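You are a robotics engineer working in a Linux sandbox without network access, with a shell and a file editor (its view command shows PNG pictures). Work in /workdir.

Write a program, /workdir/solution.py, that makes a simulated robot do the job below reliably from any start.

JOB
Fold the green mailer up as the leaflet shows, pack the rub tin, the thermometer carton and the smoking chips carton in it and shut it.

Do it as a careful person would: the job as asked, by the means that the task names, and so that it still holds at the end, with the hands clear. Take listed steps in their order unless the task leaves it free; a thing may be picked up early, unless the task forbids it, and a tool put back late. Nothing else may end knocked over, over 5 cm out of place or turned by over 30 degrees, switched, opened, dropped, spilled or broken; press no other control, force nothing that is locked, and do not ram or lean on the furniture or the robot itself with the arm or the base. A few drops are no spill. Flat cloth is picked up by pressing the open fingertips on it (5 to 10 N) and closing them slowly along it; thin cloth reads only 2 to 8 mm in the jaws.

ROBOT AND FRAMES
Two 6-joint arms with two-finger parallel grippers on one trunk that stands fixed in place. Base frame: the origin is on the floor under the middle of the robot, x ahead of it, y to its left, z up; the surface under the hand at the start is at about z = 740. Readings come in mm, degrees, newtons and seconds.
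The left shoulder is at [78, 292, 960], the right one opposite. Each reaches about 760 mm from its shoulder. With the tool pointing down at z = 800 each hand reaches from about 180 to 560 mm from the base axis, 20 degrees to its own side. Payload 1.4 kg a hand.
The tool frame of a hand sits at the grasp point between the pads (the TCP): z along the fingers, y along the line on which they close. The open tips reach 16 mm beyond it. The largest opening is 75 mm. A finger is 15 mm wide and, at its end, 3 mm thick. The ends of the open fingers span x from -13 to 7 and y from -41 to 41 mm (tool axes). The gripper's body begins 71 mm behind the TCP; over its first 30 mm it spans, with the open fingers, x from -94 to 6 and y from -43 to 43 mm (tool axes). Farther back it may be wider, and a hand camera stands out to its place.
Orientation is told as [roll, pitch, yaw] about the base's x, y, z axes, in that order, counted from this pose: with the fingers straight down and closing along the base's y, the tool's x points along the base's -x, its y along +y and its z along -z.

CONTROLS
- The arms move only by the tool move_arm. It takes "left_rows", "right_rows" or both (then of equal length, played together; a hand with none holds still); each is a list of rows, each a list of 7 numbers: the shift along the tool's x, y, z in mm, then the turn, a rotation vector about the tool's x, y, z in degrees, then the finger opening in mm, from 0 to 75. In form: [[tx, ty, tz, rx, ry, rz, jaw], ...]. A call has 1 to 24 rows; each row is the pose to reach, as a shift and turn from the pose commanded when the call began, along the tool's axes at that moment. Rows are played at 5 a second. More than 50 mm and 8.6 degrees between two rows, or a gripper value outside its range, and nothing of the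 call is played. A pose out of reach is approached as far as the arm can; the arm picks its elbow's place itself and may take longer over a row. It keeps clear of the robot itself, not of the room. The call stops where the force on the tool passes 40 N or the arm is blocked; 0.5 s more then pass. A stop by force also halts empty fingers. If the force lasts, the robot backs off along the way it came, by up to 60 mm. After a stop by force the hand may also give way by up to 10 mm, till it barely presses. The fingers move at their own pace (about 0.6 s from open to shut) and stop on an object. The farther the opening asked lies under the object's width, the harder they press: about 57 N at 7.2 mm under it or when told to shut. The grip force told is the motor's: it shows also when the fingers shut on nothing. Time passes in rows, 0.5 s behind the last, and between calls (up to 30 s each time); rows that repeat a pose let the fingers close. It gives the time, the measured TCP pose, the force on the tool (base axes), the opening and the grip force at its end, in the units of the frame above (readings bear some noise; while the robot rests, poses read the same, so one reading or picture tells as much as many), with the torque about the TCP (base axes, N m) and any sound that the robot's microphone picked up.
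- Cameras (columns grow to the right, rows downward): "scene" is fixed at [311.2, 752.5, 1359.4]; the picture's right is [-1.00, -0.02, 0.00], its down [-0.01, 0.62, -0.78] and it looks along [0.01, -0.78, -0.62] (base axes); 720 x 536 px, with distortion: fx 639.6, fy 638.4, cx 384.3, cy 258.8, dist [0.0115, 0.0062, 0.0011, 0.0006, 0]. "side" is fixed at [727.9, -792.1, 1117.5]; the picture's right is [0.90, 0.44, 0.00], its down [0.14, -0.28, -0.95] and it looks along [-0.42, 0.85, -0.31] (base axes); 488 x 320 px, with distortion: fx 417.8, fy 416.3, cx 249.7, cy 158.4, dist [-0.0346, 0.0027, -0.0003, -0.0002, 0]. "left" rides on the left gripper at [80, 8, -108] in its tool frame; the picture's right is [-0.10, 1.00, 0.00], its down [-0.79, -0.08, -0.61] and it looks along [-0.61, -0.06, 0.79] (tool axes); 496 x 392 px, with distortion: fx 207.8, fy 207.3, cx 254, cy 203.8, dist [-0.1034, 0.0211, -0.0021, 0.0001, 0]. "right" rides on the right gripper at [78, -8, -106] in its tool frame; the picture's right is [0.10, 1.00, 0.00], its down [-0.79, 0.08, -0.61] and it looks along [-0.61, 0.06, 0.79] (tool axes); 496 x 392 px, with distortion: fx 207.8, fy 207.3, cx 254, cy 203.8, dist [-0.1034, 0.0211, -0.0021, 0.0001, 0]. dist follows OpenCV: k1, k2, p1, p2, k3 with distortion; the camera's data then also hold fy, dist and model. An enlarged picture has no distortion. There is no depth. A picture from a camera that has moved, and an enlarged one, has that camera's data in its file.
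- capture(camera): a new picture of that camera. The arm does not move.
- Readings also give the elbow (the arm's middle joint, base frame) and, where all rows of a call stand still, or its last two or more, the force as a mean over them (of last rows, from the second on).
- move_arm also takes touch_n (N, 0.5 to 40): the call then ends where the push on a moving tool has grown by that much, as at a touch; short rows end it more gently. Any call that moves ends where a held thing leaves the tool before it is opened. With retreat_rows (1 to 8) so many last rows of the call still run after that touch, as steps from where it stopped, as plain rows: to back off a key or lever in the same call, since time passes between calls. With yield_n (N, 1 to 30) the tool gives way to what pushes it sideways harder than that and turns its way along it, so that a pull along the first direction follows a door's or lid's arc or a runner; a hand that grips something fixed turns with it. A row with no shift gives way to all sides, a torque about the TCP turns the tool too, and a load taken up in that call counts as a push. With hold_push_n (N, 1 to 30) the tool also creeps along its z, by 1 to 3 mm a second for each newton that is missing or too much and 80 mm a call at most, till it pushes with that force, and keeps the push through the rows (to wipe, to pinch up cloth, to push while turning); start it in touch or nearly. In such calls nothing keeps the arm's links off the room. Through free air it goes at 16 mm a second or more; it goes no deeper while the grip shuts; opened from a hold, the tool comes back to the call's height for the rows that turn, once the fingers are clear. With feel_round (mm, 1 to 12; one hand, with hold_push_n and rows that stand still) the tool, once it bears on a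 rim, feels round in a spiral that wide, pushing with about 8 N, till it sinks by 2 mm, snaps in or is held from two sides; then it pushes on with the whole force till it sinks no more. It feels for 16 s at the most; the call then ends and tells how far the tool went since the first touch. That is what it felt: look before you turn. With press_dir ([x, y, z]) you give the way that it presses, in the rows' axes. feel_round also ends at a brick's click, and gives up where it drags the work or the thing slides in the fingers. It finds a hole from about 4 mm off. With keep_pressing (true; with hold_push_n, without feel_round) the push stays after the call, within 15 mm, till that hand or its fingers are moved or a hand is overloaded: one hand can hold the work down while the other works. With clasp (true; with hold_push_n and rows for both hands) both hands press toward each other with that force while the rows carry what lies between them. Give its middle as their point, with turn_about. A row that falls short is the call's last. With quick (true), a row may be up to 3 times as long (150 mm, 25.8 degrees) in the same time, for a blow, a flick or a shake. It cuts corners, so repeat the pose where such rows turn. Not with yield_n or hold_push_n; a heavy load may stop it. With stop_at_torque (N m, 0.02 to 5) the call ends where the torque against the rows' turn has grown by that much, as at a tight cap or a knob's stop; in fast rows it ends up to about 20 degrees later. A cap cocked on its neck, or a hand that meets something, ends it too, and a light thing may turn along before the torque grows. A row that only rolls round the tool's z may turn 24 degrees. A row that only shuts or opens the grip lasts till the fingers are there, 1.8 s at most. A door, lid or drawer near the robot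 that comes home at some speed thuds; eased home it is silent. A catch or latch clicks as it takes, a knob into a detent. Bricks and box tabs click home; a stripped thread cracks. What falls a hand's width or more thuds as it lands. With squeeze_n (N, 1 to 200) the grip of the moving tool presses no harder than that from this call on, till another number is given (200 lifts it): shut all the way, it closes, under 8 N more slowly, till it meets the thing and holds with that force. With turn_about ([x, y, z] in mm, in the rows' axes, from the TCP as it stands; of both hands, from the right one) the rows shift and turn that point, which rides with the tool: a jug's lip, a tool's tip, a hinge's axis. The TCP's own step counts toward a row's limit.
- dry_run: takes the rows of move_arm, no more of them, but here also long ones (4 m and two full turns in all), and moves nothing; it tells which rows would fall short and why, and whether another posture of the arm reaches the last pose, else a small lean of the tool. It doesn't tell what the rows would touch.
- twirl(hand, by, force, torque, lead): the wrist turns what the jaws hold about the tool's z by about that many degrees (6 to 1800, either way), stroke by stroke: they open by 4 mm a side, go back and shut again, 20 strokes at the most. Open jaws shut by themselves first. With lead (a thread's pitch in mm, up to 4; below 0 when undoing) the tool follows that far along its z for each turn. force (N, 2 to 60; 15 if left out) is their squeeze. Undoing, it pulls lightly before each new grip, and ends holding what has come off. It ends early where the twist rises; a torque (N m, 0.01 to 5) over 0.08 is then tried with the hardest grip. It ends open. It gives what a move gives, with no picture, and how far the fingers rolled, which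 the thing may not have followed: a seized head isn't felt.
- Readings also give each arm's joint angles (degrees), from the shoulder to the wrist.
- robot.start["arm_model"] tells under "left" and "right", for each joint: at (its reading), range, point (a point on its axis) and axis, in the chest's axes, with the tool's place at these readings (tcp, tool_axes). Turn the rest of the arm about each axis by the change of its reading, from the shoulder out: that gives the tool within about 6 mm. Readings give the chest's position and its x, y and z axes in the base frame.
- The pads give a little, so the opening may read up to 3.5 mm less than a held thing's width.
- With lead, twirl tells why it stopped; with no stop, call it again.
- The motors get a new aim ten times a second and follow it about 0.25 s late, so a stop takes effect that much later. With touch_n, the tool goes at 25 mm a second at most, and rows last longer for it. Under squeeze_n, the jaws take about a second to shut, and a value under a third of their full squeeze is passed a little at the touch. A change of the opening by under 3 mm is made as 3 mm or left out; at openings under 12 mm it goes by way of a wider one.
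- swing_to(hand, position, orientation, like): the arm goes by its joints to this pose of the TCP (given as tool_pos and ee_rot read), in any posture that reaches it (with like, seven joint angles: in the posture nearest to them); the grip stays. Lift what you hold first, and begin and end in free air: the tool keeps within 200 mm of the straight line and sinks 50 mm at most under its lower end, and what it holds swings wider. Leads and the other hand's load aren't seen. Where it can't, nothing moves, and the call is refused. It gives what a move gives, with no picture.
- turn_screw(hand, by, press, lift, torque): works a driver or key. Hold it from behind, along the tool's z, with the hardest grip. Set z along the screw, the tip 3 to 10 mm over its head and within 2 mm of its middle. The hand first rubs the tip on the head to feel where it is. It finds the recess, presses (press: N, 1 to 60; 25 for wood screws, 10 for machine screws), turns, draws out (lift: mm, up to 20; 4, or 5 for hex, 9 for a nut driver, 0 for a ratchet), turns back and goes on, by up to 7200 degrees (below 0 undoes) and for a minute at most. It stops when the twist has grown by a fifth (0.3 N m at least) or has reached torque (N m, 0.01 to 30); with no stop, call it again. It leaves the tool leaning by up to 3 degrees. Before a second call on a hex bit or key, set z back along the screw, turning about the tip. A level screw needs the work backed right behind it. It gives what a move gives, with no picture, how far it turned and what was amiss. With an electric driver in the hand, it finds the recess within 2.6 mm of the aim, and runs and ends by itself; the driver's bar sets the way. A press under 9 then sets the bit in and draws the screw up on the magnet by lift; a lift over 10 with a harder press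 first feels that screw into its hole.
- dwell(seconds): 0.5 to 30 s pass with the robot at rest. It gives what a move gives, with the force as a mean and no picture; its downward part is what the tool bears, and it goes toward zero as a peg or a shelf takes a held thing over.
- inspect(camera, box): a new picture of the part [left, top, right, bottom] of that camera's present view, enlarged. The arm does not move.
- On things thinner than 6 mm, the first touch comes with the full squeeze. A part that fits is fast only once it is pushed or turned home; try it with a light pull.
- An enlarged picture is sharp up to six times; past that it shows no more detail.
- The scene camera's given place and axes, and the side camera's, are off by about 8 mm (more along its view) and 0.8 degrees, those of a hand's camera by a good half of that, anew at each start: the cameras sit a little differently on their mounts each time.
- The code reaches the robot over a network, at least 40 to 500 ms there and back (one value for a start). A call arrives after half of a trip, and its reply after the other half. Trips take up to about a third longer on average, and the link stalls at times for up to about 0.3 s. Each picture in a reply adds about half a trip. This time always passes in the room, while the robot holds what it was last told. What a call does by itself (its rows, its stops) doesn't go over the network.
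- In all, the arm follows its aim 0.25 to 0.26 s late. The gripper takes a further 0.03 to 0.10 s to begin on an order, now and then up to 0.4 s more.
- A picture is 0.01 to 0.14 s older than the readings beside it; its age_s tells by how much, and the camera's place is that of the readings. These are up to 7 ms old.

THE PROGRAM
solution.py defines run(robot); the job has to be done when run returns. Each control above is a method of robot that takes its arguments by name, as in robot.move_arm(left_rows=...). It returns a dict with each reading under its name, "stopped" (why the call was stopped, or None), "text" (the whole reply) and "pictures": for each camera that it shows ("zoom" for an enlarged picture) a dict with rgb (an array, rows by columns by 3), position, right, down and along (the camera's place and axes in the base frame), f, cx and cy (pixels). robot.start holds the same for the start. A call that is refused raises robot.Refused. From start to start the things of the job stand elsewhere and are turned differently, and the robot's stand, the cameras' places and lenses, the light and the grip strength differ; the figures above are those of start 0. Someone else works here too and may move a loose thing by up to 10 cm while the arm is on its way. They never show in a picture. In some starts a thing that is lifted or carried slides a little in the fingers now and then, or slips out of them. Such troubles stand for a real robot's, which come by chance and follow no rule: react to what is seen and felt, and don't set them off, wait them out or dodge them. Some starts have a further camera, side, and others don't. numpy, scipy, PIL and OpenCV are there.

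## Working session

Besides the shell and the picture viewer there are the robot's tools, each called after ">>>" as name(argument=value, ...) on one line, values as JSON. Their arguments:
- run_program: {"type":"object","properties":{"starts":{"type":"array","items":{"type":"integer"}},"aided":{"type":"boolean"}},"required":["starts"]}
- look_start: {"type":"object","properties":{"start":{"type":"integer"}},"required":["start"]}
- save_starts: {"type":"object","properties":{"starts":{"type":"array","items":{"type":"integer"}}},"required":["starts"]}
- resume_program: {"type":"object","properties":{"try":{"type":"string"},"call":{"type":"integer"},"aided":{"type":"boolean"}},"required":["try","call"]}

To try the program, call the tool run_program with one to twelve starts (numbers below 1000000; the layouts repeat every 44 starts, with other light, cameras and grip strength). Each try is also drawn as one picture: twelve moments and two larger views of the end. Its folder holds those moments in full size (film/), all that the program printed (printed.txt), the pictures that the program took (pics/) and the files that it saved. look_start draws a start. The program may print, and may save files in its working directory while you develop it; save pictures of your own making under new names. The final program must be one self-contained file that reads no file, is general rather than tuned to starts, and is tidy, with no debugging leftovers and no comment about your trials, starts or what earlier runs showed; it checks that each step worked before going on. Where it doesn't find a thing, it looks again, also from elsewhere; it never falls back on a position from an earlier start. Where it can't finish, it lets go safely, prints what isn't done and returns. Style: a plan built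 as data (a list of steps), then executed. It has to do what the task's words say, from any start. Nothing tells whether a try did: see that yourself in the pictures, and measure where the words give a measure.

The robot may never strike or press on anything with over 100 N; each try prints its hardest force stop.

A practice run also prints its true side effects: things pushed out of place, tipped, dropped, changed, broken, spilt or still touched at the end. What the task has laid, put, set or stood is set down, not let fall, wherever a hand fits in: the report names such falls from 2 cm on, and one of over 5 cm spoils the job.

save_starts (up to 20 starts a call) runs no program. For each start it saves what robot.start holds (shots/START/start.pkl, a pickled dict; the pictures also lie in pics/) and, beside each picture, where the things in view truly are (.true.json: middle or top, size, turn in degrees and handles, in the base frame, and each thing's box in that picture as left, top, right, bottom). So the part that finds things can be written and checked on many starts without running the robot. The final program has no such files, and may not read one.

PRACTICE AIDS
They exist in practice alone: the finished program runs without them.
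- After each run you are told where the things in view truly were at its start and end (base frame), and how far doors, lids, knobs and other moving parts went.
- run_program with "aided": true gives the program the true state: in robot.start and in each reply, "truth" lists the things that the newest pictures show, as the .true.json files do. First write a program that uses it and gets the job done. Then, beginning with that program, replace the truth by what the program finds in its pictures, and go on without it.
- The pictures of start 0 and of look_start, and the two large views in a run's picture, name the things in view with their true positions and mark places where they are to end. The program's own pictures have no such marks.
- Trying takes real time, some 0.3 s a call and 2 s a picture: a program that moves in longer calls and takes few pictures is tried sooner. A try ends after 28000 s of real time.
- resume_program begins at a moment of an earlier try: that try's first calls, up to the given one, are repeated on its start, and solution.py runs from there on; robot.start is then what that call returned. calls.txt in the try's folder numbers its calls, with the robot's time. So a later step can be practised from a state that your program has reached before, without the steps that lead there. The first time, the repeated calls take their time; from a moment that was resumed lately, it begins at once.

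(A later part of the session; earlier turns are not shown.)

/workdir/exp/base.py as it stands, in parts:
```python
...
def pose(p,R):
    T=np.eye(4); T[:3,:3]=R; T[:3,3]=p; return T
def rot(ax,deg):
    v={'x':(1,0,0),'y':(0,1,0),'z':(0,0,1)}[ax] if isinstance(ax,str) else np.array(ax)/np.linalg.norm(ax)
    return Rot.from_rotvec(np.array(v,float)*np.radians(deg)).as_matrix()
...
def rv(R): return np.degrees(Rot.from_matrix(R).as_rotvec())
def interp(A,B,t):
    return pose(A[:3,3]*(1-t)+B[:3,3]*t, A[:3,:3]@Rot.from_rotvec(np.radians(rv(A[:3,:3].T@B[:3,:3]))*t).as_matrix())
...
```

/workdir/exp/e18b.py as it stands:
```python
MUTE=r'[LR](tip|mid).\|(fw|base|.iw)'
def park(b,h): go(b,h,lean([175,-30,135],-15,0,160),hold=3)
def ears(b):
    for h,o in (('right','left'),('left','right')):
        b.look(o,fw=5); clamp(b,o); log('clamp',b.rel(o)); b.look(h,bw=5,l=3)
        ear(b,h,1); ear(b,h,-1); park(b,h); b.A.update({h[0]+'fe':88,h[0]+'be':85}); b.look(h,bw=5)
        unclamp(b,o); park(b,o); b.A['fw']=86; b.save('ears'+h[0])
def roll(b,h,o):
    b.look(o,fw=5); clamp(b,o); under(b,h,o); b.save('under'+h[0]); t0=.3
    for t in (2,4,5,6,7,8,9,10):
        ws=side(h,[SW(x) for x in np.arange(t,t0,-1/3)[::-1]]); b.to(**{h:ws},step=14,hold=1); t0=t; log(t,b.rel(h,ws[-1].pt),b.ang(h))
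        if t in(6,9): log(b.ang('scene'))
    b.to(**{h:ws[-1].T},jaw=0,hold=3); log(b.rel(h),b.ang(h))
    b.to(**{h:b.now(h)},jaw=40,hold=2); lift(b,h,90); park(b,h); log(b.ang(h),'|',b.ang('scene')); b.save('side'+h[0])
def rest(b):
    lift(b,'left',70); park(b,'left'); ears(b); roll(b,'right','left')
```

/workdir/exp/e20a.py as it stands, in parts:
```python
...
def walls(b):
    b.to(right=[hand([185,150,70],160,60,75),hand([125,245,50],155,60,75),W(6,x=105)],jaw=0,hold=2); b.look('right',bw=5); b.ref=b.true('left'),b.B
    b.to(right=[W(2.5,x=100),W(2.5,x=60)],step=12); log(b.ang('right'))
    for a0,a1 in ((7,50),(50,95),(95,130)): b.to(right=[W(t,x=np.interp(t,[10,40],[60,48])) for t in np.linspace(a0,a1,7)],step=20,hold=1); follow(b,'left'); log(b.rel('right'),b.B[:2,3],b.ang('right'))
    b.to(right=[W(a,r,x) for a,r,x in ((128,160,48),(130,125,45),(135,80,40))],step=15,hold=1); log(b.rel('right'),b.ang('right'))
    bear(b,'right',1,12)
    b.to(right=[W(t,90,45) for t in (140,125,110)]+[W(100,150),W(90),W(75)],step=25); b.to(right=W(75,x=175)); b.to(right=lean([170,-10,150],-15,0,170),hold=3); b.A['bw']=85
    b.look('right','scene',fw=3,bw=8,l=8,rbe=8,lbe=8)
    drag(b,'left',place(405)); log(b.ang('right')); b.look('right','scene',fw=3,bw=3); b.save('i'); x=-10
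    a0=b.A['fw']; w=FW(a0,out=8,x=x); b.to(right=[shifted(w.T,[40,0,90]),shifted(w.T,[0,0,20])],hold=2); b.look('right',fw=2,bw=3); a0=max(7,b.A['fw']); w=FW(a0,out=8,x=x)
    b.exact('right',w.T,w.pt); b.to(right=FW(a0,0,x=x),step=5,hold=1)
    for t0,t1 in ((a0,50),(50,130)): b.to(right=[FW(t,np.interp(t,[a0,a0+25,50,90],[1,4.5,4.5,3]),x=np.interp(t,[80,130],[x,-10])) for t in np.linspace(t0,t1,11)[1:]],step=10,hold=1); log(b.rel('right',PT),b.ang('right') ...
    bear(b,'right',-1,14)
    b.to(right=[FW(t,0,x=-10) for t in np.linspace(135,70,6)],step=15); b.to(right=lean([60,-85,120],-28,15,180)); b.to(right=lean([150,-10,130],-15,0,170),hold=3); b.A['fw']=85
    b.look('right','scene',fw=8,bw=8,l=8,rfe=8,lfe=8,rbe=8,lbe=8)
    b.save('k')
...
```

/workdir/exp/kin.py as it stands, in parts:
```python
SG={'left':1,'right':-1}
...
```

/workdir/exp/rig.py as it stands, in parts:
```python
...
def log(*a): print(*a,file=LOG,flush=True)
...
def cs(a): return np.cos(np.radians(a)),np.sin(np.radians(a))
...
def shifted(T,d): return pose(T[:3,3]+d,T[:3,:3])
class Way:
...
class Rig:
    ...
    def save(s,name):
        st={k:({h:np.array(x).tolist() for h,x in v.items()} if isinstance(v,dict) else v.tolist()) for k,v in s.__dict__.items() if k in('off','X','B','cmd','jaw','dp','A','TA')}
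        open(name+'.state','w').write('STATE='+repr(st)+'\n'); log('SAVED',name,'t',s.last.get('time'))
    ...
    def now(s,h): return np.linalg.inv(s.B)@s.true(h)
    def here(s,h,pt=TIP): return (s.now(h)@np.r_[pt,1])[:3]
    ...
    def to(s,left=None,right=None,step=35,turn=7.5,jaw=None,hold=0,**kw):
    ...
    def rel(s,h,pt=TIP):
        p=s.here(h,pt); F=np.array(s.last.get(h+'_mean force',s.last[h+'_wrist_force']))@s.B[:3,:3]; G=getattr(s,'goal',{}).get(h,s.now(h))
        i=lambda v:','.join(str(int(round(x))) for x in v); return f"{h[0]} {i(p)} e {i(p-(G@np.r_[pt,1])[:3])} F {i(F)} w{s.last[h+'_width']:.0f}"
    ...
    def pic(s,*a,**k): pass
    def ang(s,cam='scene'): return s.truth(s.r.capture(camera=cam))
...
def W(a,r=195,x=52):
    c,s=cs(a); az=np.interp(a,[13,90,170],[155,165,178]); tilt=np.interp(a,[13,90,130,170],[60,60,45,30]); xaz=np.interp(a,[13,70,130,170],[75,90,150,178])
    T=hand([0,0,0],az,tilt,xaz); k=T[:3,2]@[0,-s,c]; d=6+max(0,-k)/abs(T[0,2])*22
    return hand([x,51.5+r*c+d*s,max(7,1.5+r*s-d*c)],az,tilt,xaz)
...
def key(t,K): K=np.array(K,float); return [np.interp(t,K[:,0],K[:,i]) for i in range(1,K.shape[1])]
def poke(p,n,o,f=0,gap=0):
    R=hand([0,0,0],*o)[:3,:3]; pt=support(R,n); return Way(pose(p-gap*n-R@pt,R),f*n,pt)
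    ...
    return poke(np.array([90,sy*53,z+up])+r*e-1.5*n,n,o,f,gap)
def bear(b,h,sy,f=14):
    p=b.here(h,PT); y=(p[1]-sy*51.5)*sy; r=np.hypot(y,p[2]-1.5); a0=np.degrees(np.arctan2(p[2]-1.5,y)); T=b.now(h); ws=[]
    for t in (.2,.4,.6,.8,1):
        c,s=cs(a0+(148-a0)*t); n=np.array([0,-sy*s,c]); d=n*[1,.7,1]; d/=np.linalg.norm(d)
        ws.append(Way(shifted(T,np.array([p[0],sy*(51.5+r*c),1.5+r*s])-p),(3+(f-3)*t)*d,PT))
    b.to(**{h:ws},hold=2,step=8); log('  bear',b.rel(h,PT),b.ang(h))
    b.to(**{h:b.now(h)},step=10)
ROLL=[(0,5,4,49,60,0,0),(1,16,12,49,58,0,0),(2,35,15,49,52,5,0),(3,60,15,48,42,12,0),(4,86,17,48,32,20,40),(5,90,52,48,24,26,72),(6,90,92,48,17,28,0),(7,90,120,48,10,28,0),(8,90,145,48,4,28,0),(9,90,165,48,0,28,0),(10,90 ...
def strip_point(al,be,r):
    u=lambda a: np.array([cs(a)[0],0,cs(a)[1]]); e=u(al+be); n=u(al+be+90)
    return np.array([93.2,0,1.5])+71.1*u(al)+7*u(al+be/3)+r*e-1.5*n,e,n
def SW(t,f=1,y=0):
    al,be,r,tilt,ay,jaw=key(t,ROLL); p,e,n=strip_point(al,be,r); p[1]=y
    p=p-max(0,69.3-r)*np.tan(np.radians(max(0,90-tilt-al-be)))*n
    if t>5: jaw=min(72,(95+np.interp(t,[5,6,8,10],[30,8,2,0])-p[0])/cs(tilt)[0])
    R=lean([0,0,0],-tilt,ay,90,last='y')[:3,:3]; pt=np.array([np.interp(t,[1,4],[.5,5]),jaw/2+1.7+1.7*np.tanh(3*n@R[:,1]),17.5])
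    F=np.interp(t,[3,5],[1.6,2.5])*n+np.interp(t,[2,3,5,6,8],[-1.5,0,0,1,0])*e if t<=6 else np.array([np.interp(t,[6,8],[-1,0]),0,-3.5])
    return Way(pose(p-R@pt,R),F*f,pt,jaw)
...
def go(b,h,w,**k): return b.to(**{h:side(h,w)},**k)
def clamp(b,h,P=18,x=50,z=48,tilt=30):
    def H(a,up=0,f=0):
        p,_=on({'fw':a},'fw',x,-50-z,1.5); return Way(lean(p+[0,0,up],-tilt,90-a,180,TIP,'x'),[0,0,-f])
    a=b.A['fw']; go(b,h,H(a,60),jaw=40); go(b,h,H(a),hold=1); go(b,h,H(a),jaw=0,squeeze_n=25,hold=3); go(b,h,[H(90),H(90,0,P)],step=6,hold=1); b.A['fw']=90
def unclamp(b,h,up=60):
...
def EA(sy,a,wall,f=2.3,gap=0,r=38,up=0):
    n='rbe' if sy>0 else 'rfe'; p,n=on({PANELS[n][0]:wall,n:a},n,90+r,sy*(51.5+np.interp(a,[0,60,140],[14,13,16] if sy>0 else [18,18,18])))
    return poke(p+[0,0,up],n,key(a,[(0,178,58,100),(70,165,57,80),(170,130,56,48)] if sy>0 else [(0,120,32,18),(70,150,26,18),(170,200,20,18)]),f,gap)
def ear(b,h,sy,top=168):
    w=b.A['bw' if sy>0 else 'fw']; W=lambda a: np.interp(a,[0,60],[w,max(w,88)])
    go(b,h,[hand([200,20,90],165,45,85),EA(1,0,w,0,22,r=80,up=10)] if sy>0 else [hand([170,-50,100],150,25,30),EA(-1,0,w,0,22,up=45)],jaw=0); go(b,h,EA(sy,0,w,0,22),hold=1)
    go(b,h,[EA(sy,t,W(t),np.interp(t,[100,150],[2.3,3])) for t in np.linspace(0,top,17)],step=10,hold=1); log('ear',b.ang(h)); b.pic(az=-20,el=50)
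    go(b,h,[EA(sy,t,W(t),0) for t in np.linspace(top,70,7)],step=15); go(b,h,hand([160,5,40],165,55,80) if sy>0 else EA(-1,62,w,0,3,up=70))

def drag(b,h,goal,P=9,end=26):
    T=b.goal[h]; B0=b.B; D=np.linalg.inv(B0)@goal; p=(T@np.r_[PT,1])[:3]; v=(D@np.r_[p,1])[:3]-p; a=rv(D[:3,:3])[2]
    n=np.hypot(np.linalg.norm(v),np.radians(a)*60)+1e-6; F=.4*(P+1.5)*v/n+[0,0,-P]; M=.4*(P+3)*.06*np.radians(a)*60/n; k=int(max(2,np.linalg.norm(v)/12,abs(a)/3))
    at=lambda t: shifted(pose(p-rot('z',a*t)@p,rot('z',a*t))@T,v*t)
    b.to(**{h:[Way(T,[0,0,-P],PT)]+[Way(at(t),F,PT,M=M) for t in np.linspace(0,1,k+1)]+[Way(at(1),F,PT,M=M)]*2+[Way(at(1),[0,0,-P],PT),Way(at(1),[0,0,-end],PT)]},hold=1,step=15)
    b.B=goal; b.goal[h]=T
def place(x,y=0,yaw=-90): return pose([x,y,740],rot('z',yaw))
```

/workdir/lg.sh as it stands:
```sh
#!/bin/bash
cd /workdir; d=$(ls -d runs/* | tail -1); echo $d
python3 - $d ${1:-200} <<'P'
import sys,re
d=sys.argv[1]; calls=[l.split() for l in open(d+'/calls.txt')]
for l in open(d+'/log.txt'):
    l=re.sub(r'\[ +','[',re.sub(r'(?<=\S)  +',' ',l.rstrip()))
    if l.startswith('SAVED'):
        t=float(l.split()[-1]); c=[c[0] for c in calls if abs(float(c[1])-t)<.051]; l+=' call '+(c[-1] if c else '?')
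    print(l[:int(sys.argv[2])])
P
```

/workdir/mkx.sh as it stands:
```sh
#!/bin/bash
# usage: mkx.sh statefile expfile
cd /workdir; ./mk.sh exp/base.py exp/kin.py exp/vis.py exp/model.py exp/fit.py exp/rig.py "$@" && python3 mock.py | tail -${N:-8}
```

```bash
cd /workdir && ./lg.sh 210
```

```text
runs/032_start16
  look ('right',) 229 433 dB [-1.9 0.9] 0.2 [0.3 -0.2 -0.9] | M[384, 6, 741] y-92 t0
  exact 1 [0.3 -0.4 0. ] [1.4 -1. 0. ]
  down r 108,-46,8 e 0,-1,3 F -2,3,7 w75 [107.3 -122.5 3.5]
  pinch r 107,-44,5 e -1,1,-1 F -2,3,23 w70 M[383, 6, 743] y-92 t1 rfe=8 fw=39
  look ('left',) 514 617 dB [-0.9 -1.6] -0.2 fw=14~1 [0.2 0.3 0.8] | M[383, 6, 742] y-92 t0 fw=14
  press l -218,-7,2 e -3,-7,-3 F 0,-2,27 w66
M[383, 6, 742] y-92 t0 fw=14
SAVED g t 45.4 call 31
  look ('right',) 310 578 dB [-8.9 3.4] -2.3 fw=15~1 [1.5 -0.6 -3.1] | M[383, 6, 742] y-92 t0
  exact 1 [-0.5 -0.5 -0. ] [-3. -1.1 0. ]
  down r 108,45,7 e 0,0,2 F -2,2,3 w75 [108. 121.8 2.2]
  pinch r 110,38,-4 e 2,-7,-9 F 2,1,24 w68 M[384, 6, 742] y-92 t1 rbe=11 low=-2 bw=52
SAVED h t 69.6 call 44
  look ('right',) 152 169 dB [2.7 3.7] 0.1 bw=12~1 [-0.5 -0.6 -0.7] | M[384, 6, 742] y-92 t0 bw=13
M[384, 6, 742] y-92 t0 bw=13
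r 52,199,133 e 4,6,-4 F 0,6,-1 w0 [393.8 7.1] M[384, 7, 758] y-92 t7 liw=2 lwt=2 low=4 l=5 bw=39
r 50,56,197 e 2,11,0 F 0,4,0 w0 [393.8 7.1] M[384, 7, 757] y-92 t7 lwt=2 low=4 l=8 lbe=-4 bw=86
r 48,-62,156 e 0,7,1 F 0,3,-1 w0 [393.8 7.1] M[384, 6, 742] y-92 t0 l=8 fw=14
r 34,2,71 e -6,3,9 F 1,-2,1 w0 M[384, 6, 742] y-92 t0 l=3 bw=128 fw=14
  bear r 40,-21,43 e 2,-1,-3 F 1,4,11 w0 M[384, 6, 741] y-92 t0 l=10 bw=145 rbe=-18 fw=14 lbe=-18
  look ('right', 'scene') 563 930 dB [-2.6 -2.7] -0.6 fw=14~1 bw=82~1 l=0~1 rbe=-8~1 lbe=0~8 [0.4 0.8 5.8] [0.8 -5.4 6.8] | M[384, 6, 742] y-92 t0 lbe=-8 rbe=-8
M[386, 5, 742] y-93 t0 lbe=-8 rbe=-8
  look ('right', 'scene') 552 934 dB [-8.8 2.8] -3.1 fw=14~1 bw=82~0 [1.3 -0.2 -0.1] [3.2 -5.7 7. ] | M[386, 5, 742] y-93 t0 lbe=-8 rbe=-8
SAVED i t 108.3 call 65
  look ('right',) 179 274 dB [0.7 -0.7] -0.3 fw=14~2 bw=82~1 [-0.1 0.1 -1.6] | M[386, 5, 742] y-93 t0 fw=14 lbe=-8 bw=81
  exact 1 [-0.5 -0.6 -0.4] [1.8 -1.9 -3.9]
r -6,-100,47 e 3,0,-2 F 1,-5,-2 w0 M[395, 4, 751] y-91 t4 liw=2 fw=37 lbe=-8 bw=81
r -6,-13,54 e 1,2,4 F 1,-3,3 w0 M[400, 3, 742] y-90 t0 fw=121 bw=81 lbe=-8 rbe=-8
  bear r -5,3,38 e 1,0,3 F 1,-6,14 w0 M[400, 3, 741] y-90 t0 fw=143 bw=81 lfe=-11 lbe=-8 rfe=-11 rbe=-8
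  look ('right', 'scene') 568 1087 dB [11. -0.8] 3.1 fw=80~1 bw=81~1 l=0~1 rfe=-1~1 lfe=0~8 rbe=-8~1 lbe=0~8 [-1.9 0.4 1.8] [0.2 -6.3 8.4] | M[400, 3, 742] y-90 t0 lbe=-8 rbe=-8
SAVED k t 132.7 call 83
  look ('left',) 250 566 dB [-1.2 -0. ] 0.3 fw=79~1 [0.2 0. -0.1] | M[400, 4, 741] y-89 t0 rbe=-8 lbe=-8
clamp l -52,-52,48 e -2,0,0 F 0,-1,21 w3
  look ('right',) 247 514 dB [1.2 -0.4] -0.5 bw=81~1 l=0~1 [-0.2 0.1 0.1] | M[399, 3, 742] y-90 t0 fw=90 bw=80 lbe=-8 rbe=-8
ear M[399, 3, 741] y-90 t0 rbe=169 fw=90 bw=63
ear M[399, 3, 742] y-90 t0 rfe=160 fw=90 rbe=89 bw=63 lbe=-8
  look ('right',) 271 592 dB [-2.1 0.5] 0.4 bw=64~1 [0.4 -0.1 -0.3] | M[399, 3, 742] y-90 t0 fw=90 bw=63 lbe=-8 rfe=85 rbe=89
SAVED earsr t 186.0 call 112
  look ('right',) 304 564 dB [0. -0.4] 0.2 fw=80~1 [-0. 0.1 -0.4] | M[399, 3, 741] y-90 t0 rfe=85 rbe=89
clamp r 53,-52,46 e 3,-1,-2 F 1,-2,19 w3
  look ('left',) 289 548 dB [1.5 1.8] -0.2 bw=63~1 l=1~1 [-0.3 -0.3 -0.4] | M[400, 4, 742] y-90 t0 rfe=85 fw=89 rbe=89 bw=63
ear M[400, 4, 741] y-90 t0 rfe=85 lbe=136 fw=89 bw=34 rbe=89
ear M[400, 4, 742] y-90 t0 lfe=161 rfe=85 fw=89 lbe=71 rbe=89 bw=52
  look ('left',) 317 587 dB [-1.1 -0.9] -0.2 bw=52~1 [0.2 0.2 -0.2] | M[400, 4, 742] y-90 t0 rfe=85 fw=89 rbe=89 lfe=86 bw=52 lbe=71
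SAVED earsl t 233.3 call 137
  look ('left',) 336 571 dB [-0.8 0.1] -0.1 fw=80~1 [0.1 -0. 0.7] | M[400, 4, 741] y-90 t0 rfe=85 lfe=86 lbe=71 rbe=89
tipped M[400, 4, 755] y-90 t8 lfe=85 fw=90 low=8 lbe=71 bw=53 rfe=85
SAVED underr t 254.0 call 146
2 r 187,-2,82 e -2,-2,-1 F 2,2,-1 w0 M[401, 5, 742] y-90 t0 riw=7 lfe=85 fw=90 rwt=8 row=33 lbe=71 rfe=85 rbe=89 bw=53
4 r 83,-2,128 e -6,-2,2 F 1,2,1 w40 M[401, 5, 742] y-90 t0 riw=6 lfe=85 rwt=7 fw=90 row=89 rfe=89 rbe=89 lbe=71
5 r 50,-2,114 e -4,-2,4 F 1,0,3 w72 M[401, 5, 741] y-90 t0 riw=14 rwt=34 lfe=85 fw=90 row=90 rfe=90 rbe=90 lbe=71
6 r 41,-2,79 e 0,-2,1 F 2,-3,3 w64 M[401, 5, 741] y-90 t0 rwt=50 riw=42 lfe=85 row=90 rfe=90 fw=90 rbe=90 lbe=71 bw=53
M[401, 5, 741] y-90 t0 rwt=50 riw=42 lfe=85 row=90 rfe=90 fw=90 rbe=90 lbe=71 bw=53
7 r 47,-4,53 e 0,-4,-3 F 1,-1,2 w55 M[401, 5, 741] y-90 t0 rwt=72 riw=53 row=88 rfe=89 lfe=85 fw=90 rbe=90 lbe=71 bw=53
8 r 58,-4,35 e -1,-4,-4 F 1,-1,3 w38 M[401, 5, 741] y-90 t0 riw=78 row=88 rfe=89 rwt=70 lfe=85 fw=90 rbe=88 lbe=71 bw=53
9 r 72,-4,30 e -2,-4,-1 F 0,-2,3 w23 M[401, 5, 741] y-90 t0 riw=99 row=89 rfe=89 rwt=66 lfe=85 fw=90 rbe=89 lbe=71 bw=53
M[401, 5, 741] y-90 t0 riw=99 row=89 rfe=89 rwt=66 lfe=85 fw=90 rbe=89 lbe=71 bw=53
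10 r 85,-3,29 e -1,-3,1 F -1,0,5 w10 M[401, 5, 741] y-90 t0 riw=114 row=90 rfe=90 rwt=65 lfe=85 fw=90 rbe=90 lbe=71 bw=54
r 89,0,32 e -1,-3,0 F -1,1,1 w8 M[401, 5, 741] y-90 t0 riw=118 row=90 rfe=90 rwt=61 lfe=85 fw=90 rbe=90 lbe=71 bw=54
M[401, 5, 742] y-90 t0 lfe=85 fw=90 riw=64 rwt=37 lbe=71 row=50 bw=54 rfe=86 rbe=84 | M[401, 5, 742] y-90 t0 lfe=85 fw=90 riw=64 rwt=37 lbe=71 row=50 bw=54 rfe=86 rbe=84
SAVED sider t 277.3 call 170
```

View /workdir/runs/032_start16/film.png

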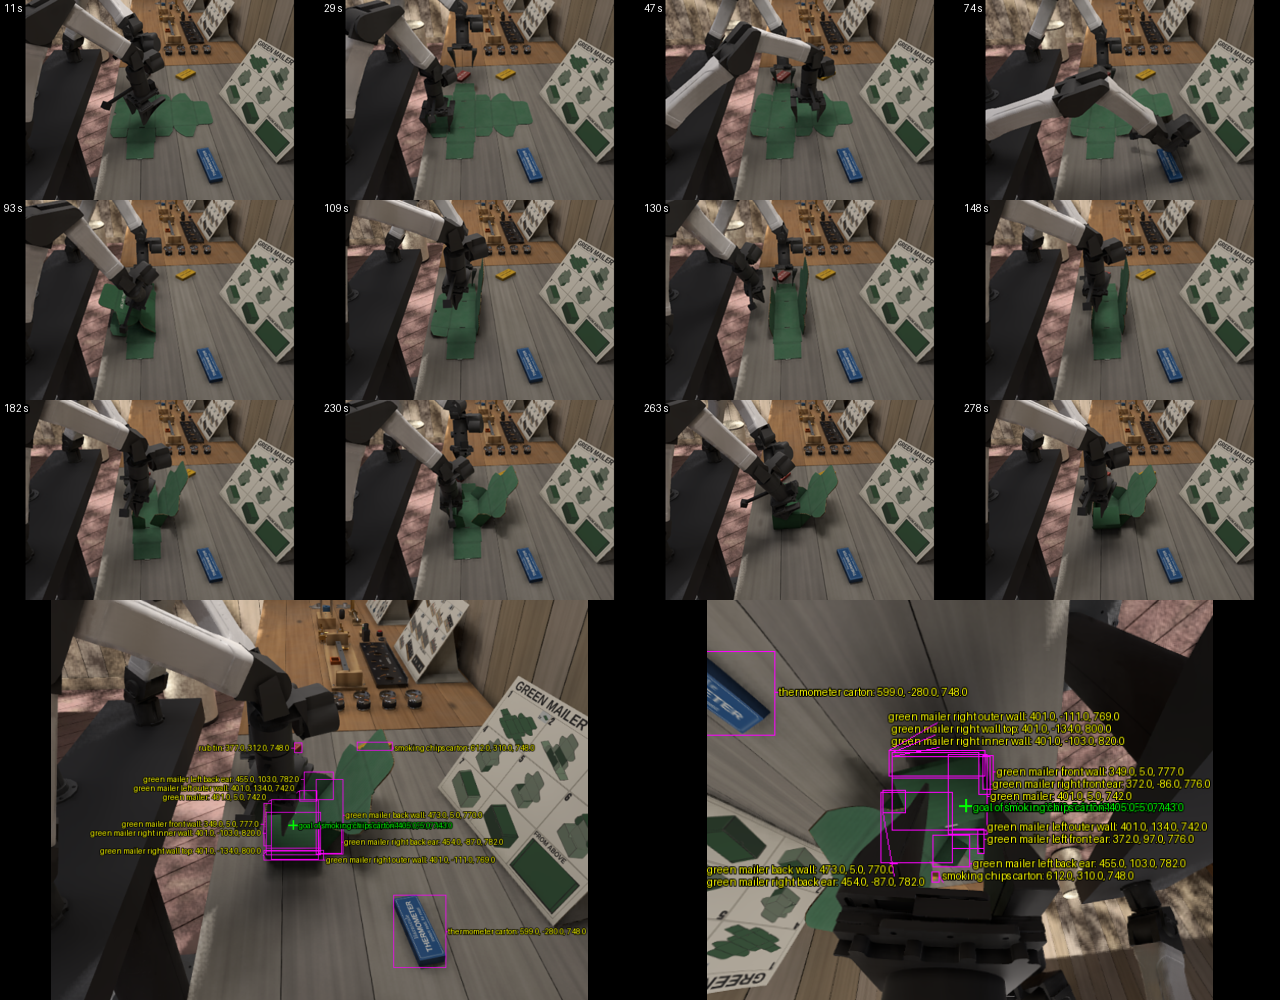

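```bash
cd /workdir && python3 - <<'E'
import re
s=open('exp/rig.py').read()
s=s.replace("def bear(b,h,sy,f=14):","def bear(b,h,sy,f=14,top=148):").replace("c,s=cs(a0+(148-a0)*t)","c,s=cs(a0+(top-a0)*t)")
i=s.index("def drag("); j=s.index("def place(")
s=s[:i]+'''def drag(b,h,goal,P=9,end=26):
    G=b.goal[h]; b.to(**{h:Way(G,[0,0,-P],PT)},hold=1,step=15); T=b.now(h); B0=b.B; D=np.linalg.inv(B0)@goal; p=(T@np.r_[PT,1])[:3]; v=(D@np.r_[p,1])[:3]-p; a=rv(D[:3,:3])[2]
    at=lambda v,a: shifted(pose(p-rot('z',a)@p,rot('z',a))@G0,v); G0=shifted(G,(p-(G@np.r_[PT,1])[:3])*[1,1,0]); v0,a0=np.zeros(3),0; gain=.5
    for i in range(5):
        dv,da=v-v0,a-a0; n=np.hypot(np.linalg.norm(dv),np.radians(da)*50)
        if np.linalg.norm(dv)<4 and abs(da)<2: break
        F=gain*(P+1.5)*dv/n+[0,0,-P]; M=gain*(P+3)*.05*np.radians(da)*50/n; k=int(max(2,np.linalg.norm(dv)/12,abs(da)/3))
        b.to(**{h:[Way(at(v0+t*dv,a0+t*da),F,PT,M=M) for t in np.linspace(0,1,k+1)]},hold=2,step=15)
        N=b.now(h); v0=((N@np.r_[PT,1])[:3]-p)*[1,1,0]; a0=rv(N[:3,:3]@T[:3,:3].T)[2]; gain+=.13; log('  drag',v0,round(a0,1),'of',v,round(a,1),b.rel(h,PT))
    b.to(**{h:[Way(at(v0,a0),[0,0,-P],PT),Way(at(v0,a0),[0,0,-end],PT)]},hold=1,step=15)
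    b.B=B0@shifted(pose(p-rot('z',a0)@p,rot('z',a0)),v0); b.goal[h]=np.linalg.inv(b.B)@B0@at(v0,a0)
'''+s[j:]
s=s.replace("np.interp(a,[0,60,140],[14,13,16] if sy>0 else [18,18,18])","np.interp(a,[0,60,140],[22,23,22] if sy>0 else [18,18,18])")
s=s.replace("    return poke(p+[0,0,up],n,key(a,[(0,178","    w=poke(p+[0,0,up],n,key(a,[(0,178").replace("(170,200,20,18)]),f,gap)\n","(170,200,20,18)]),f,gap)\n    if sy>0: w.F=w.F-[0,0,f*np.interp(a,[30,90],[0,.5])]\n    return w\n")
s=s.replace("""    go(b,h,[EA(sy,t,W(t),np.interp(t,[100,150],[2.3,3])) for t in np.linspace(0,top,17)],step=10,hold=1); log('ear',b.ang(h)); b.pic(az=-20,el=50)""",
"""    for t0,t1 in ((0,60),(60,110),(110,140),(140,top)) if sy>0 else ((0,top),): go(b,h,[EA(sy,t,W(t),np.interp(t,[100,150],[2.3,3])) for t in np.linspace(t0,t1,int((t1-t0)/10)+1)],step=10,hold=1); log('ear',t1,b.rel(h),b.ang(h))""")
s=s.replace("go(b,h,[H(90),H(90,0,P)],step=6,hold=1); b.A['fw']=90","go(b,h,[H(88),H(88,0,P)],step=6,hold=1); b.A['fw']=88")
i=s.index("ROLL=["); j=s.index("def strip_point")
s=s[:i]+"ROLL=[(0,5,4,49,60,0,0),(1,16,12,49,58,0,0),(2,35,15,49,52,5,0),(3,60,15,48,42,12,0),(4,86,17,48,32,20,40),(5,90,52,48,24,26,72),(6,90,92,49,16,28,0),(7,90,120,51,7,28,0),(8,90,145,53,0,28,0),(9,90,165,55,-5,28,0),(10,90,180,57,-7,28,0)]\n"+s[j:]
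s=s.replace("    if t>5: jaw=min(72,(95+np.interp(t,[5,6,8,10],[30,8,2,0])-p[0])/cs(tilt)[0])","    if t>5: X=94.7+np.interp(t,[5,6,7,10],[30,4,-2,-2]); jaw=min(72,(X-p[0])/cs(tilt)[0] if tilt>0 else (X-p[0])*cs(tilt)[0]-(72-p[2])*cs(tilt)[1])")
open('exp/rig.py','w').write(s)
s=open('exp/e20a.py').read()
s=s.replace("bear(b,'right',1,12)","bear(b,'right',1,22,155)").replace("bear(b,'right',-1,14)","bear(b,'right',-1,24,155)")
t=open('exp/e18b.py').read()
t=t.replace("""    b.to(**{h:ws[-1].T},jaw=0,hold=3); log(b.rel(h),b.ang(h))
""","""    T=ws[-1].T; b.save('rolled'); b.to(**{h:T},jaw=0,hold=3,squeeze_n=8); log(b.rel(h),b.ang(h))
    for fx,fz in ((0,8),(0,16),(6,16),(6,24),(0,0)): b.to(**{h:Way(T,[-SG[h]*fx,0,-fz])},step=5,hold=1); log(fx,fz,b.rel(h),b.ang(h))
""")
open('exp/e21.py','w').write(t+s)
E
python3 loc.py runs/008_start16/a.state exp/e21.py | cut -c1-200
```

```text
  pinch r 106,-41,-3 e -2,4,-8 F 1,-3,24 w71 fw=41 rfe=2 x=391 y=4 yaw=-93 {Rtip+|table:17 Rtip-|row:33 Rtip+|rfe:14}
  drag [9.6 -4.9 0. ] 3.2 of [4.4 -1.1 0. ] 2.7 l -208,-9,3 e 5,-4,-2 F -4,2,7 w66 {Rtip+|rfe:14 Rtip-|row:17}
  drag [-8.2 6.8 0. ] 4.5 of [4.4 -1.1 0. ] 2.7 l -225,3,3 e -13,8,-2 F 4,-4,9 w66
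  drag [20.9 -19.2 0. ] 2.3 of [4.4 -1.1 0. ] 2.7 l -196,-23,4 e 16,-18,-1 F -4,4,8 w66
  drag [-22.2 33. 0. ] 4.5 of [4.4 -1.1 0. ] 2.7 l -239,29,7 e -27,34,2 F 3,-4,8 w66
  drag [25.2 -40. 0. ] 3.0 of [4.4 -1.1 0. ] 2.7 l -192,-44,6 e 21,-39,1 F -4,5,11 w66
fw=14 rfe=-0 x=378 y=-35 yaw=-87
SAVED g 38 
  pinch r 111,36,-7 e 3,-10,-13 F 0,3,22 w68 bw=52 l=-2 rbe=2 {Rtip-|table:19 Rtip+|row:26 Rtip-|rbe:15}
SAVED h 55 bw=15 rbe=0 {Rtip-|rbe:15 Rtip+|row:12}
STOP force

r 51,196,134 e 3,3,-4 F 0,3,-1 w-0 [376.4 -34.7] bw=42 l=5 low=2 x=376 tilt=5 {Rmid+|tf:2 Rtip+|tf:2}
r 49,58,195 e 1,13,-2 F 0,3,-1 w-0 [370. -36.2] bw=87 l=7 liw=2 x=370 {Rtip+|tf:1}
r 51,-60,156 e 3,9,2 F 1,3,0 w-0 [368.7 -36.7] bw=124 low=0 y=-37 tilt=0 {Rtip+|tf:3 lbe|low:1}
r 36,5,74 e -4,6,11 F 1,-1,4 w0 bw=127 l=3 {Rtip+|tf:2 Rtip+|l:6}
  bear r 62,-79,5 e 22,-55,-32 F -3,6,11 w-0 fw=0 bw=177 rbe=-29 lbe=-29 liw=-0 x=355 y=-40 yaw=-91 {Rtip+|l:7 rbe|row:27 lbe|low:27 Rtip-|l:11 base|rbe:27 base|lbe:27 fw|tf:3 fw|l:2 rfe|rlw:.2}
  drag [-46.5 50.6 0. ] 0.4 of [-40. 47.1 0. ] 0.3 l -280,44,3 e -6,3,-2 F 3,-4,9 w66 {base|rbe:27 base|lbe:27 fw|l:2 fw|tf:3 Rtip-|l:10 rbe|row:22 lbe|low:21 rfe|rlw:.2 Rtip+|l:6 Rplate|rlw:.5 Rplate
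  drag [-28.6 36.3 0. ] -0.7 of [-40. 47.1 0. ] 0.3 l -262,30,3 e 11,-11,-2 F -4,3,8 w66
  drag [-59. 65. 0.] 1.3 of [-40. 47.1 0. ] 0.3 l -293,59,4 e -19,18,-1 F 4,-4,9 w66
  drag [-19.4 13.2 0. ] -0.3 of [-40. 47.1 0. ] 0.3 l -253,7,4 e 21,-34,-1 F -4,4,9 w66
  drag [-54.3 64.5 0. ] 0.9 of [-40. 47.1 0. ] 0.3 l -288,58,3 e -14,17,-2 F 5,-8,7 w66 {Ltip+|table:11 Ltip-|table:18}
fw=14 bw=85 l=-0 rbe=-10 lbe=-10 x=380 y=-32 yaw=-89 {Ltip-|table:6 Ltip+|table:24}
SAVED i 107 
r -19,-73,70 e -10,27,21 F 0,-1,-1 w0 fw=12 {Ltip+|table:25 Rplate|shelf:14}
r -2,-7,51 e 5,8,1 F 1,-1,0 w-0  {Ltip+|table:25}
  bear r 37,-8,2 e 39,-16,-28 F 1,-5,16 w-0  {Ltip+|table:25}
SAVED k 132 bw=87 {Ltip+|table:25}
ERR left limit [268.3  22.4 815.2] [ 79.   53.9 153.9 -97.7 139.1 -69.8]
real 18 sim 137
```

```bash
cd /workdir && python3 - <<'E'
s=open('exp/rig.py').read()
i=s.index("def drag("); j=s.index("def place(")
s=s[:i]+'''def drag(b,h,goal,P=5,end=26):
    G=b.goal[h]; b.to(**{h:Way(G,[0,0,-P],PT)},hold=1,step=15); T=b.now(h); B0=b.B; D=np.linalg.inv(B0)@goal; p=(T@np.r_[PT,1])[:3]; v=(D@np.r_[p,1])[:3]-p; a=rv(D[:3,:3])[2]
    at=lambda c: shifted(pose(p-rot('z',c[2])@p,rot('z',c[2]))@G0,[c[0],c[1],0]); G0=shifted(G,(p-(G@np.r_[PT,1])[:3])*[1,1,0])
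    want=np.r_[v[:2],a]; got=np.zeros(3); c=np.zeros(3); u=want/(np.linalg.norm(want*[1,1,.87])+1e-6); F=.3*(P+1)*np.r_[u[:2],0]+[0,0,-P]; M=.3*(P+2)*.05*.87*u[2]
    for i in range(6):
        e=want-got
        if np.linalg.norm(e[:2])<4 and abs(e[2])<2: break
        k=int(max(2,np.linalg.norm(e[:2])/12,abs(e[2])/3)); b.to(**{h:[Way(at(c+t*e),F,PT,M=M) for t in np.linspace(0,1,k+1)]},hold=2,step=15); c=c+e
        N=b.now(h); got=np.r_[((N@np.r_[PT,1])[:3]-p)[:2],rv(N[:3,:3]@T[:3,:3].T)[2]]; log('  drag',got,'of',want,b.rel(h,PT))
    b.to(**{h:[Way(at(got),[0,0,-P],PT),Way(at(got),[0,0,-end],PT)]},hold=1,step=15)
    b.B=B0@shifted(pose(p-rot('z',got[2])@p,rot('z',got[2])),[got[0],got[1],0]); b.goal[h]=np.linalg.inv(b.B)@B0@at(got)
'''+s[j:]
i=s.index("def bear("); j=s.index("ROLL=[")
s=s[:i]+'''def bear(b,h,sy,f=24,top=158):
    def polar(): p=b.here(h,PT); y=p[1]*sy-51.5; return p,np.hypot(y,p[2]-1.5),np.degrees(np.arctan2(p[2]-1.5,y))
    p,r,a=polar(); T=b.now(h)
    for F in np.arange(6,f+1,3):
        c,s=cs(min(top,a+4)); d=np.array([0,-sy*s*.7,c]); d/=np.linalg.norm(d)
        b.to(**{h:Way(shifted(T,np.array([p[0],sy*(51.5+r*c),1.5+r*s])-p),F*d,PT)},hold=1,step=8); a=polar()[2]; log('  bear',F,round(a),b.rel(h,PT),b.ang(h))
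        if a>top: break
    b.to(**{h:b.now(h)},step=10)
'''+s[j:]
open('exp/rig.py','w').write(s)
s=open('exp/e21.py').read()
s=s.replace("bear(b,'right',1,22,155)","bear(b,'right',1)").replace("bear(b,'right',-1,24,155)","bear(b,'right',-1)")
open('exp/e21.py','w').write(s)
E
python3 loc.py runs/008_start16/a.state exp/e21.py | cut -c1-170
```

```text
  pinch r 106,-41,-3 e -2,4,-8 F 1,-3,24 w71 fw=41 rfe=2 x=391 y=4 yaw=-93 {Rtip+|table:17 Rtip-|row:33 Rtip+|rfe:14}
  drag [2.6 -2.5 2.9] of [4.3 -1.1 2.7] l -214,-6,3 e -2,-1,-2 F -3,2,5 w66 {Rtip+|rfe:14 Rtip-|row:17}
fw=15 rfe=-0 x=394 y=2
SAVED g 28 
STOP force
  pinch r 111,35,-7 e 3,-11,-12 F -1,2,23 w69 bw=53 l=-2 rbe=3 {Rtip-|table:18 Rtip+|row:25 Rtip-|rbe:15}
SAVED h 47 bw=16 rbe=-0 {Rtip-|rbe:15 Rtip+|row:13}

r 50,195,133 e 2,2,-4 F 0,3,-1 w-0 [393.8 1.5] bw=43 l=5 low=2 liw=2 tilt=5 {Rmid+|tf:2 Rtip+|tf:2}
r 50,51,195 e 2,6,-2 F 0,3,-1 w-0 [393.1 1.5] bw=89 l=7 {Rtip+|tf:2}
r 50,-61,156 e 2,8,1 F 0,3,0 w-0 [392.5 1.5] bw=124 low=0 tilt=0 {Rtip+|tf:2 lbe|low:1}
r 34,5,75 e -6,6,13 F 1,-1,4 w0 bw=126 l=3 {Rtip+|tf:4 Rtip+|l:6}
  bear 6 141 r 39,-17,58 e 2,-15,-10 F -2,4,2 w-0 bw=139 lbe=-2 x=391 {Rtip+|l:3 rbe|row:7 lbe|low:6}
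  bear 9 157 r 41,-33,38 e 4,-15,-13 F -3,5,3 w-0 bw=154 rbe=-11 lbe=-10 x=389 {Rtip+|l:4 rbe|row:27 lbe|low:28}
  bear 12 172 r 47,-46,15 e 9,-19,-18 F -3,4,5 w0 bw=170 l=5 rbe=-24 lbe=-24 {Rtip+|l:8 rbe|row:32 lbe|low:33 base|lbe:10 base|rbe:10 Rtip-|l:7 fw|tf:.3}
  drag [0.1 5.8 1.2] of [0. 7.4 2.2] l -218,2,4 e 0,-2,-1 F 0,-4,5 w66 {base|rbe:10 base|lbe:10 fw|tf:.3 Rtip-|l:5 rbe|row:19 lbe|low:20 Rtip+|l:2 Rplate|l:.7 Rplate|rlw:
fw=12 bw=93 l=1 rbe=-7 lbe=-7 liw=0
SAVED i 85 
r -7,-99,50 e 2,1,2 F 1,-5,-2 w-0 fw=44 bw=91 x=394
r -6,-10,55 e 0,5,6 F 2,-3,4 w-0 fw=128
  bear 6 133 r -5,-5,51 e 1,2,-1 F 0,-4,3 w-0 fw=133
  bear 9 141 r -4,1,43 e 2,3,-4 F -1,-4,4 w-0 fw=141 rfe=-2 lfe=-2 {rfe|row:9 lfe|low:9}
  bear 12 152 r -3,7,32 e 3,2,-8 F -2,-3,6 w-0 fw=152 rfe=-8 lfe=-8 {rfe|row:26 lfe|low:25}
  bear 15 167 r -2,10,16 e 4,0,-13 F -3,-2,7 w-0 fw=165 bw=90 rfe=-20 lfe=-20 {rfe|row:34 lfe|low:34 base|rfe:4 base|lfe:4}
SAVED k 109 fw=90 rfe=-5 lfe=-5 x=393 {base|rfe:4 base|lfe:4 rfe|row:18 lfe|low:19}
clamp l -55,-57,43 e -5,-4,-5 F 0,0,18 w3
ear 60 r 116,24,21 e 2,-1,-4 F 3,3,-1 w-0 fw=88 bw=93 rbe=54 x=390 y=4 {Rtip+|rbe:5 rbe|row:5}
ear 110 r 84,17,21 e 2,0,-3 F 3,1,0 w-0 rbe=106 {Rtip+|rbe:4 rbe|row:3}
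ear 140 r 67,26,22 e 5,4,-1 F 3,-1,2 w-0 l=-1 rbe=138 {Rtip+|rbe:4}
ear 168 r 60,46,24 e 8,9,2 F 3,-2,3 w-0 bw=70 rbe=159 x=392 {Rtip+|rbe:4 Rplate|rlw:2}
ear 168 r 65,-38,22 e 7,0,2 F 6,2,3 w-0 bw=85 rfe=165 rbe=88 y=7 {Rtip+|rbe:4 Rtip+|rfe:3 Rtip-|rfe:4 Rmid-|rfe:3}
SAVED earsr 159 rfe=91 y=9 {Rtip-|rfe:3 Rmid-|rfe:2 Rtip+|rfe:.4}
clamp r 56,-58,43 e 6,-5,-5 F 0,0,18 w3
STOP force
ear 60 l -116,24,21 e -2,-1,-4 F -3,3,-1 w-0 bw=93 lbe=54 {Ltip-|lbe:3 base|rbe:.5}
ear 110 l -85,17,21 e -3,1,-3 F -3,1,-1 w-0 lbe=107 {Ltip-|lbe:3}
ear 140 l -68,27,21 e -6,5,-1 F -3,-1,1 w-0 lbe=139 y=8 {Ltip-|lbe:4}
ear 168 l -61,47,24 e -10,10,2 F -3,-1,3 w-0 bw=65 lbe=160 x=394 {Ltip-|lbe:4}
ear 168 l -67,-40,21 e -9,-2,1 F -5,2,3 w-0 bw=86 lfe=165 lbe=88 {Ltip-|lbe:4 Ltip-|lfe:3 Ltip+|lfe:4 Lmid+|lfe:2}
SAVED earsl 205 lfe=91 y=6 {Ltip+|lfe:3 Lmid+|lfe:1 Ltip-|lfe:.4}
tipped low=8 y=8 tilt=8
SAVED underr 224 row=6 rwt=3 riw=3 low=0 tilt=0
2 r 187,-2,83 e -2,-2,-1 F 1,2,-1 w-0 row=36 rwt=6 riw=6
4 r 84,-3,130 e -5,-3,3 F 1,1,1 w40 rbe=90 row=90 {rbe|row:.4}
5 r 51,-3,113 e -3,-3,3 F 1,0,3 w72 rwt=38 riw=10 {rbe|row:2 rfe|row:1}
6 r 37,-3,80 e -3,-3,2 F 1,-1,3 w60 rwt=74 {rbe|row:1}

7 r 48,-3,53 e 4,-3,-1 F 2,-1,4 w49 rwt=91 riw=28 {rbe|row:.6 Rtip-|row:.6 rfe|rwt:4 rbe|rwt:5}
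8 r 58,-2,37 e 2,-2,2 F 2,-2,6 w36 riw=52 {rfe|rwt:4 rbe|rwt:8 rbe|row:.4 Rtip-|row:3 rfe|row:.2 rfe|riw:1 Rmid-|row:2}
9 r 71,-1,30 e -1,-1,6 F 2,-2,8 w25 riw=72 {rfe|rwt:5 rfe|riw:.6 rbe|row:.4 rbe|rwt:4 rbe|riw:.3 Rmid-|row:6 rfe|row:.4}

   >> sound: click r {rfe|rwt:3 rbe|row:.8 rbe|rwt:4 Rmid-|row:4 rfe|row:.5}
10 r 82,0,27 e -3,0,8 F 1,-2,9 w14 riw=90 y=10
SAVED rolled 237 
r 88,4,32 e -4,1,9 F 1,-2,5 w13  {rfe|row:4 rfe|rwt:2 rbe|row:4 rbe|rwt:3 Rmid-|row:9 rfe|riw:2 rbe|riw:2 Rtip-|row:3}
0 8 r 89,1,30 e -3,-2,6 F 1,-2,13 w13 bw=88 {rfe|row:4 rfe|rwt:3 rfe|riw:2 rbe|row:5 rbe|rwt:3 rbe|riw:2 Rtip-|row:3 Rmid-|row:9 Rroot+|l:.6}
0 16 r 89,-2,27 e -2,-5,4 F 1,-3,21 w13  {rfe|row:4 rfe|rwt:3 rfe|riw:2 Rroot+|l:.8 rbe|row:4 rbe|rwt:4 rbe|riw:2 Rtip-|row:3 Rmid-|row:10}
6 16 r 93,-3,26 e 2,-6,3 F -5,-3,21 w13 y=11 {rfe|row:4 rfe|rwt:4 rfe|riw:3 Rroot+|l:1 rbe|row:4 rbe|rwt:5 rbe|riw:3 Rtip-|row:3 Rmid-|row:7}
6 24 r 95,-7,12 e 3,-10,-11 F -6,2,21 w14  {rfe|row:3 rfe|rwt:7 rfe|riw:5 Rroot+|l:2 rbe|row:3 rbe|rwt:8 rbe|riw:5 Rtip-|row:3 Rmid-|row:9 Rroot-|row:9}
0 0 r 86,0,20 e -6,-3,-3 F 1,0,-2 w13  {rfe|row:4 rfe|rwt:4 rfe|riw:5 Rroot+|l:1 rbe|row:4 rbe|rwt:4 rbe|riw:5 Rmid-|row:4 Rroot-|row:5}
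rwt=89 y=13 |  {rfe|row:4 rfe|rwt:3 rfe|riw:3 Rroot+|l:.8 rbe|row:4 rbe|rwt:3 rbe|riw:3 Rmid-|row:4 Rroot-|row:4}
SAVED sider 260 
real 45 sim 260
```

```bash
cd /workdir && ./mkx.sh runs/008_start16/a.state exp/e21.py
```

```text
mock ok
```

>>> resume_program(try="008_start16", call=12, aided=true)

```text
start 16: the program ran to its end; ended at 318 s after 204 calls; force stops 0; side effects: gift mailer front is still touched; picture: runs/033_start16/film.png
truly, at the start (base frame, mm): green mailer middle [384.0, 6.0, 741.0], turned -92.0 degrees; rub tin middle [377.0, 312.0, 748.0], turned 58.0 degrees; green mailer inside top [388.0, 6.0, 743.0], turned -92.0 degrees; thermometer carton middle [599.0, -280.0, 748.0], turned 98.0 degrees; smoking chips carton middle [612.0, 310.0, 748.0], turned -140.0 degrees; green mailer left wall top middle [391.0, 174.0, 741.0], turned to -0.0 degrees (shut 90.0, open 0.0); green mailer left outer wall middle [389.0, 135.0, 741.0], turned to -0.0 degrees (shut 90.0, open 0.0); green mailer left inner wall middle [393.0, 212.0, 741.0], turned to -0.0 degrees (shut 90.0, open 0.0); green mailer left front ear middle [303.0, 123.0, 741.0], turned to -0.0 degrees (shut 90.0, open 0.0); green mailer right front ear middle [294.0, -103.0, 741.0], turned to -0.0 degrees (shut 90.0, open 0.0); green mailer left back ear middle [474.0, 116.0, 741.0], turned to 0.0 degrees (shut 90.0, open 0.0); green mailer front wall middle [297.0, 10.0, 741.0], turned to 0.0 degrees (shut 90.0, open 0.0); green mailer right outer wall middle [379.0, -122.0, 741.0], turned to -0.0 degrees (shut 90.0, open 0.0); green mailer right wall top middle [377.0, -161.0, 741.0], turned to -0.0 degrees (shut 90.0, open 0.0); green mailer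 back wall middle [471.0, 3.0, 741.0], turned to -0.0 degrees (shut 90.0, open 0.0); green mailer right inner wall middle [376.0, -199.0, 741.0], turned to -0.0 degrees (shut 90.0, open 0.0)
truly, at the end (base frame, mm): green mailer middle [420.0, -5.0, 742.0], turned -98.0 degrees; rub tin middle [374.0, 326.0, 748.0], turned 53.0 degrees; green mailer inside top [424.0, -6.0, 743.0], turned -98.0 degrees; thermometer carton middle [599.0, -280.0, 748.0], turned 98.0 degrees; smoking chips carton middle [612.0, 310.0, 748.0], turned -140.0 degrees; green mailer left front ear middle [382.0, 114.0, 775.0], turned to -5.7 degrees (shut 90.0, open 0.0); green mailer front wall middle [368.0, 3.0, 777.0], turned to 87.8 degrees (shut 90.0, open 0.0); green mailer right inner wall middle [405.0, -109.0, 821.0], turned to 1.6 degrees (shut 90.0, open 0.0); green mailer right wall top middle [400.0, -139.0, 799.0], turned to 91.7 degrees (shut 90.0, open 0.0); green mailer left outer wall middle [439.0, 123.0, 742.0], turned to 0.6 degrees (shut 90.0, open 0.0); green mailer left wall top middle [444.0, 161.0, 742.0], turned to 1.2 degrees (shut 90.0, open 0.0); green mailer right outer wall middle [403.0, -120.0, 769.0], turned to 50.5 degrees (shut 90.0, open 0.0); green mailer right front ear middle [333.0, -93.0, 775.0], turned to -65.8 degrees (shut 90.0, open 0.0); green mailer left back ear middle [521.0, 94.0, 742.0], turned to 1.4 degrees (shut 90.0, open 0.0); green mailer back wall middle [506.0, -18.0, 742.0], turned to -0.1 degrees (shut 90.0, open 0.0); green mailer left inner wall middle [450.0, 198.0, 744.0], turned to 0.3 degrees (shut 90.0, open 0.0)
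truly, parts that move: green mailer left wall top turns from 90 (shut) to 0 (open) degrees: -0 at the start, -0.3 to 2.1 on the way, 1.2 at the end; green mailer left outer wall turns from 90 (shut) to 0 (open) degrees: -0 at the start, -0.1 to 4.9 on the way, 0.6 at the end; green mailer left inner wall turns from 90 (shut) to 0 (open) degrees: -0 at the start, -0 to 0.8 on the way, 0.3 at the end; green mailer left front ear turns from 90 (shut) to 0 (open) degrees: -0 at the start, -69.1 to -0 on the way, -5.7 at the end; green mailer right front ear turns from 90 (shut) to 0 (open) degrees: -0 at the start, -119.2 to 7.5 on the way, -65.8 at the end; green mailer left back ear turns from 90 (shut) to 0 (open) degrees: 0 at the start, 0 to 2 on the way, 1.4 at the end; green mailer front wall turns from 90 (shut) to 0 (open) degrees: 0 at the start, 0 to 160.4 on the way, 87.8 at the end; green mailer right outer wall turns from 90 (shut) to 0 (open) degrees: -0 at the start, -0 to 91.6 on the way, 50.5 at the end
```

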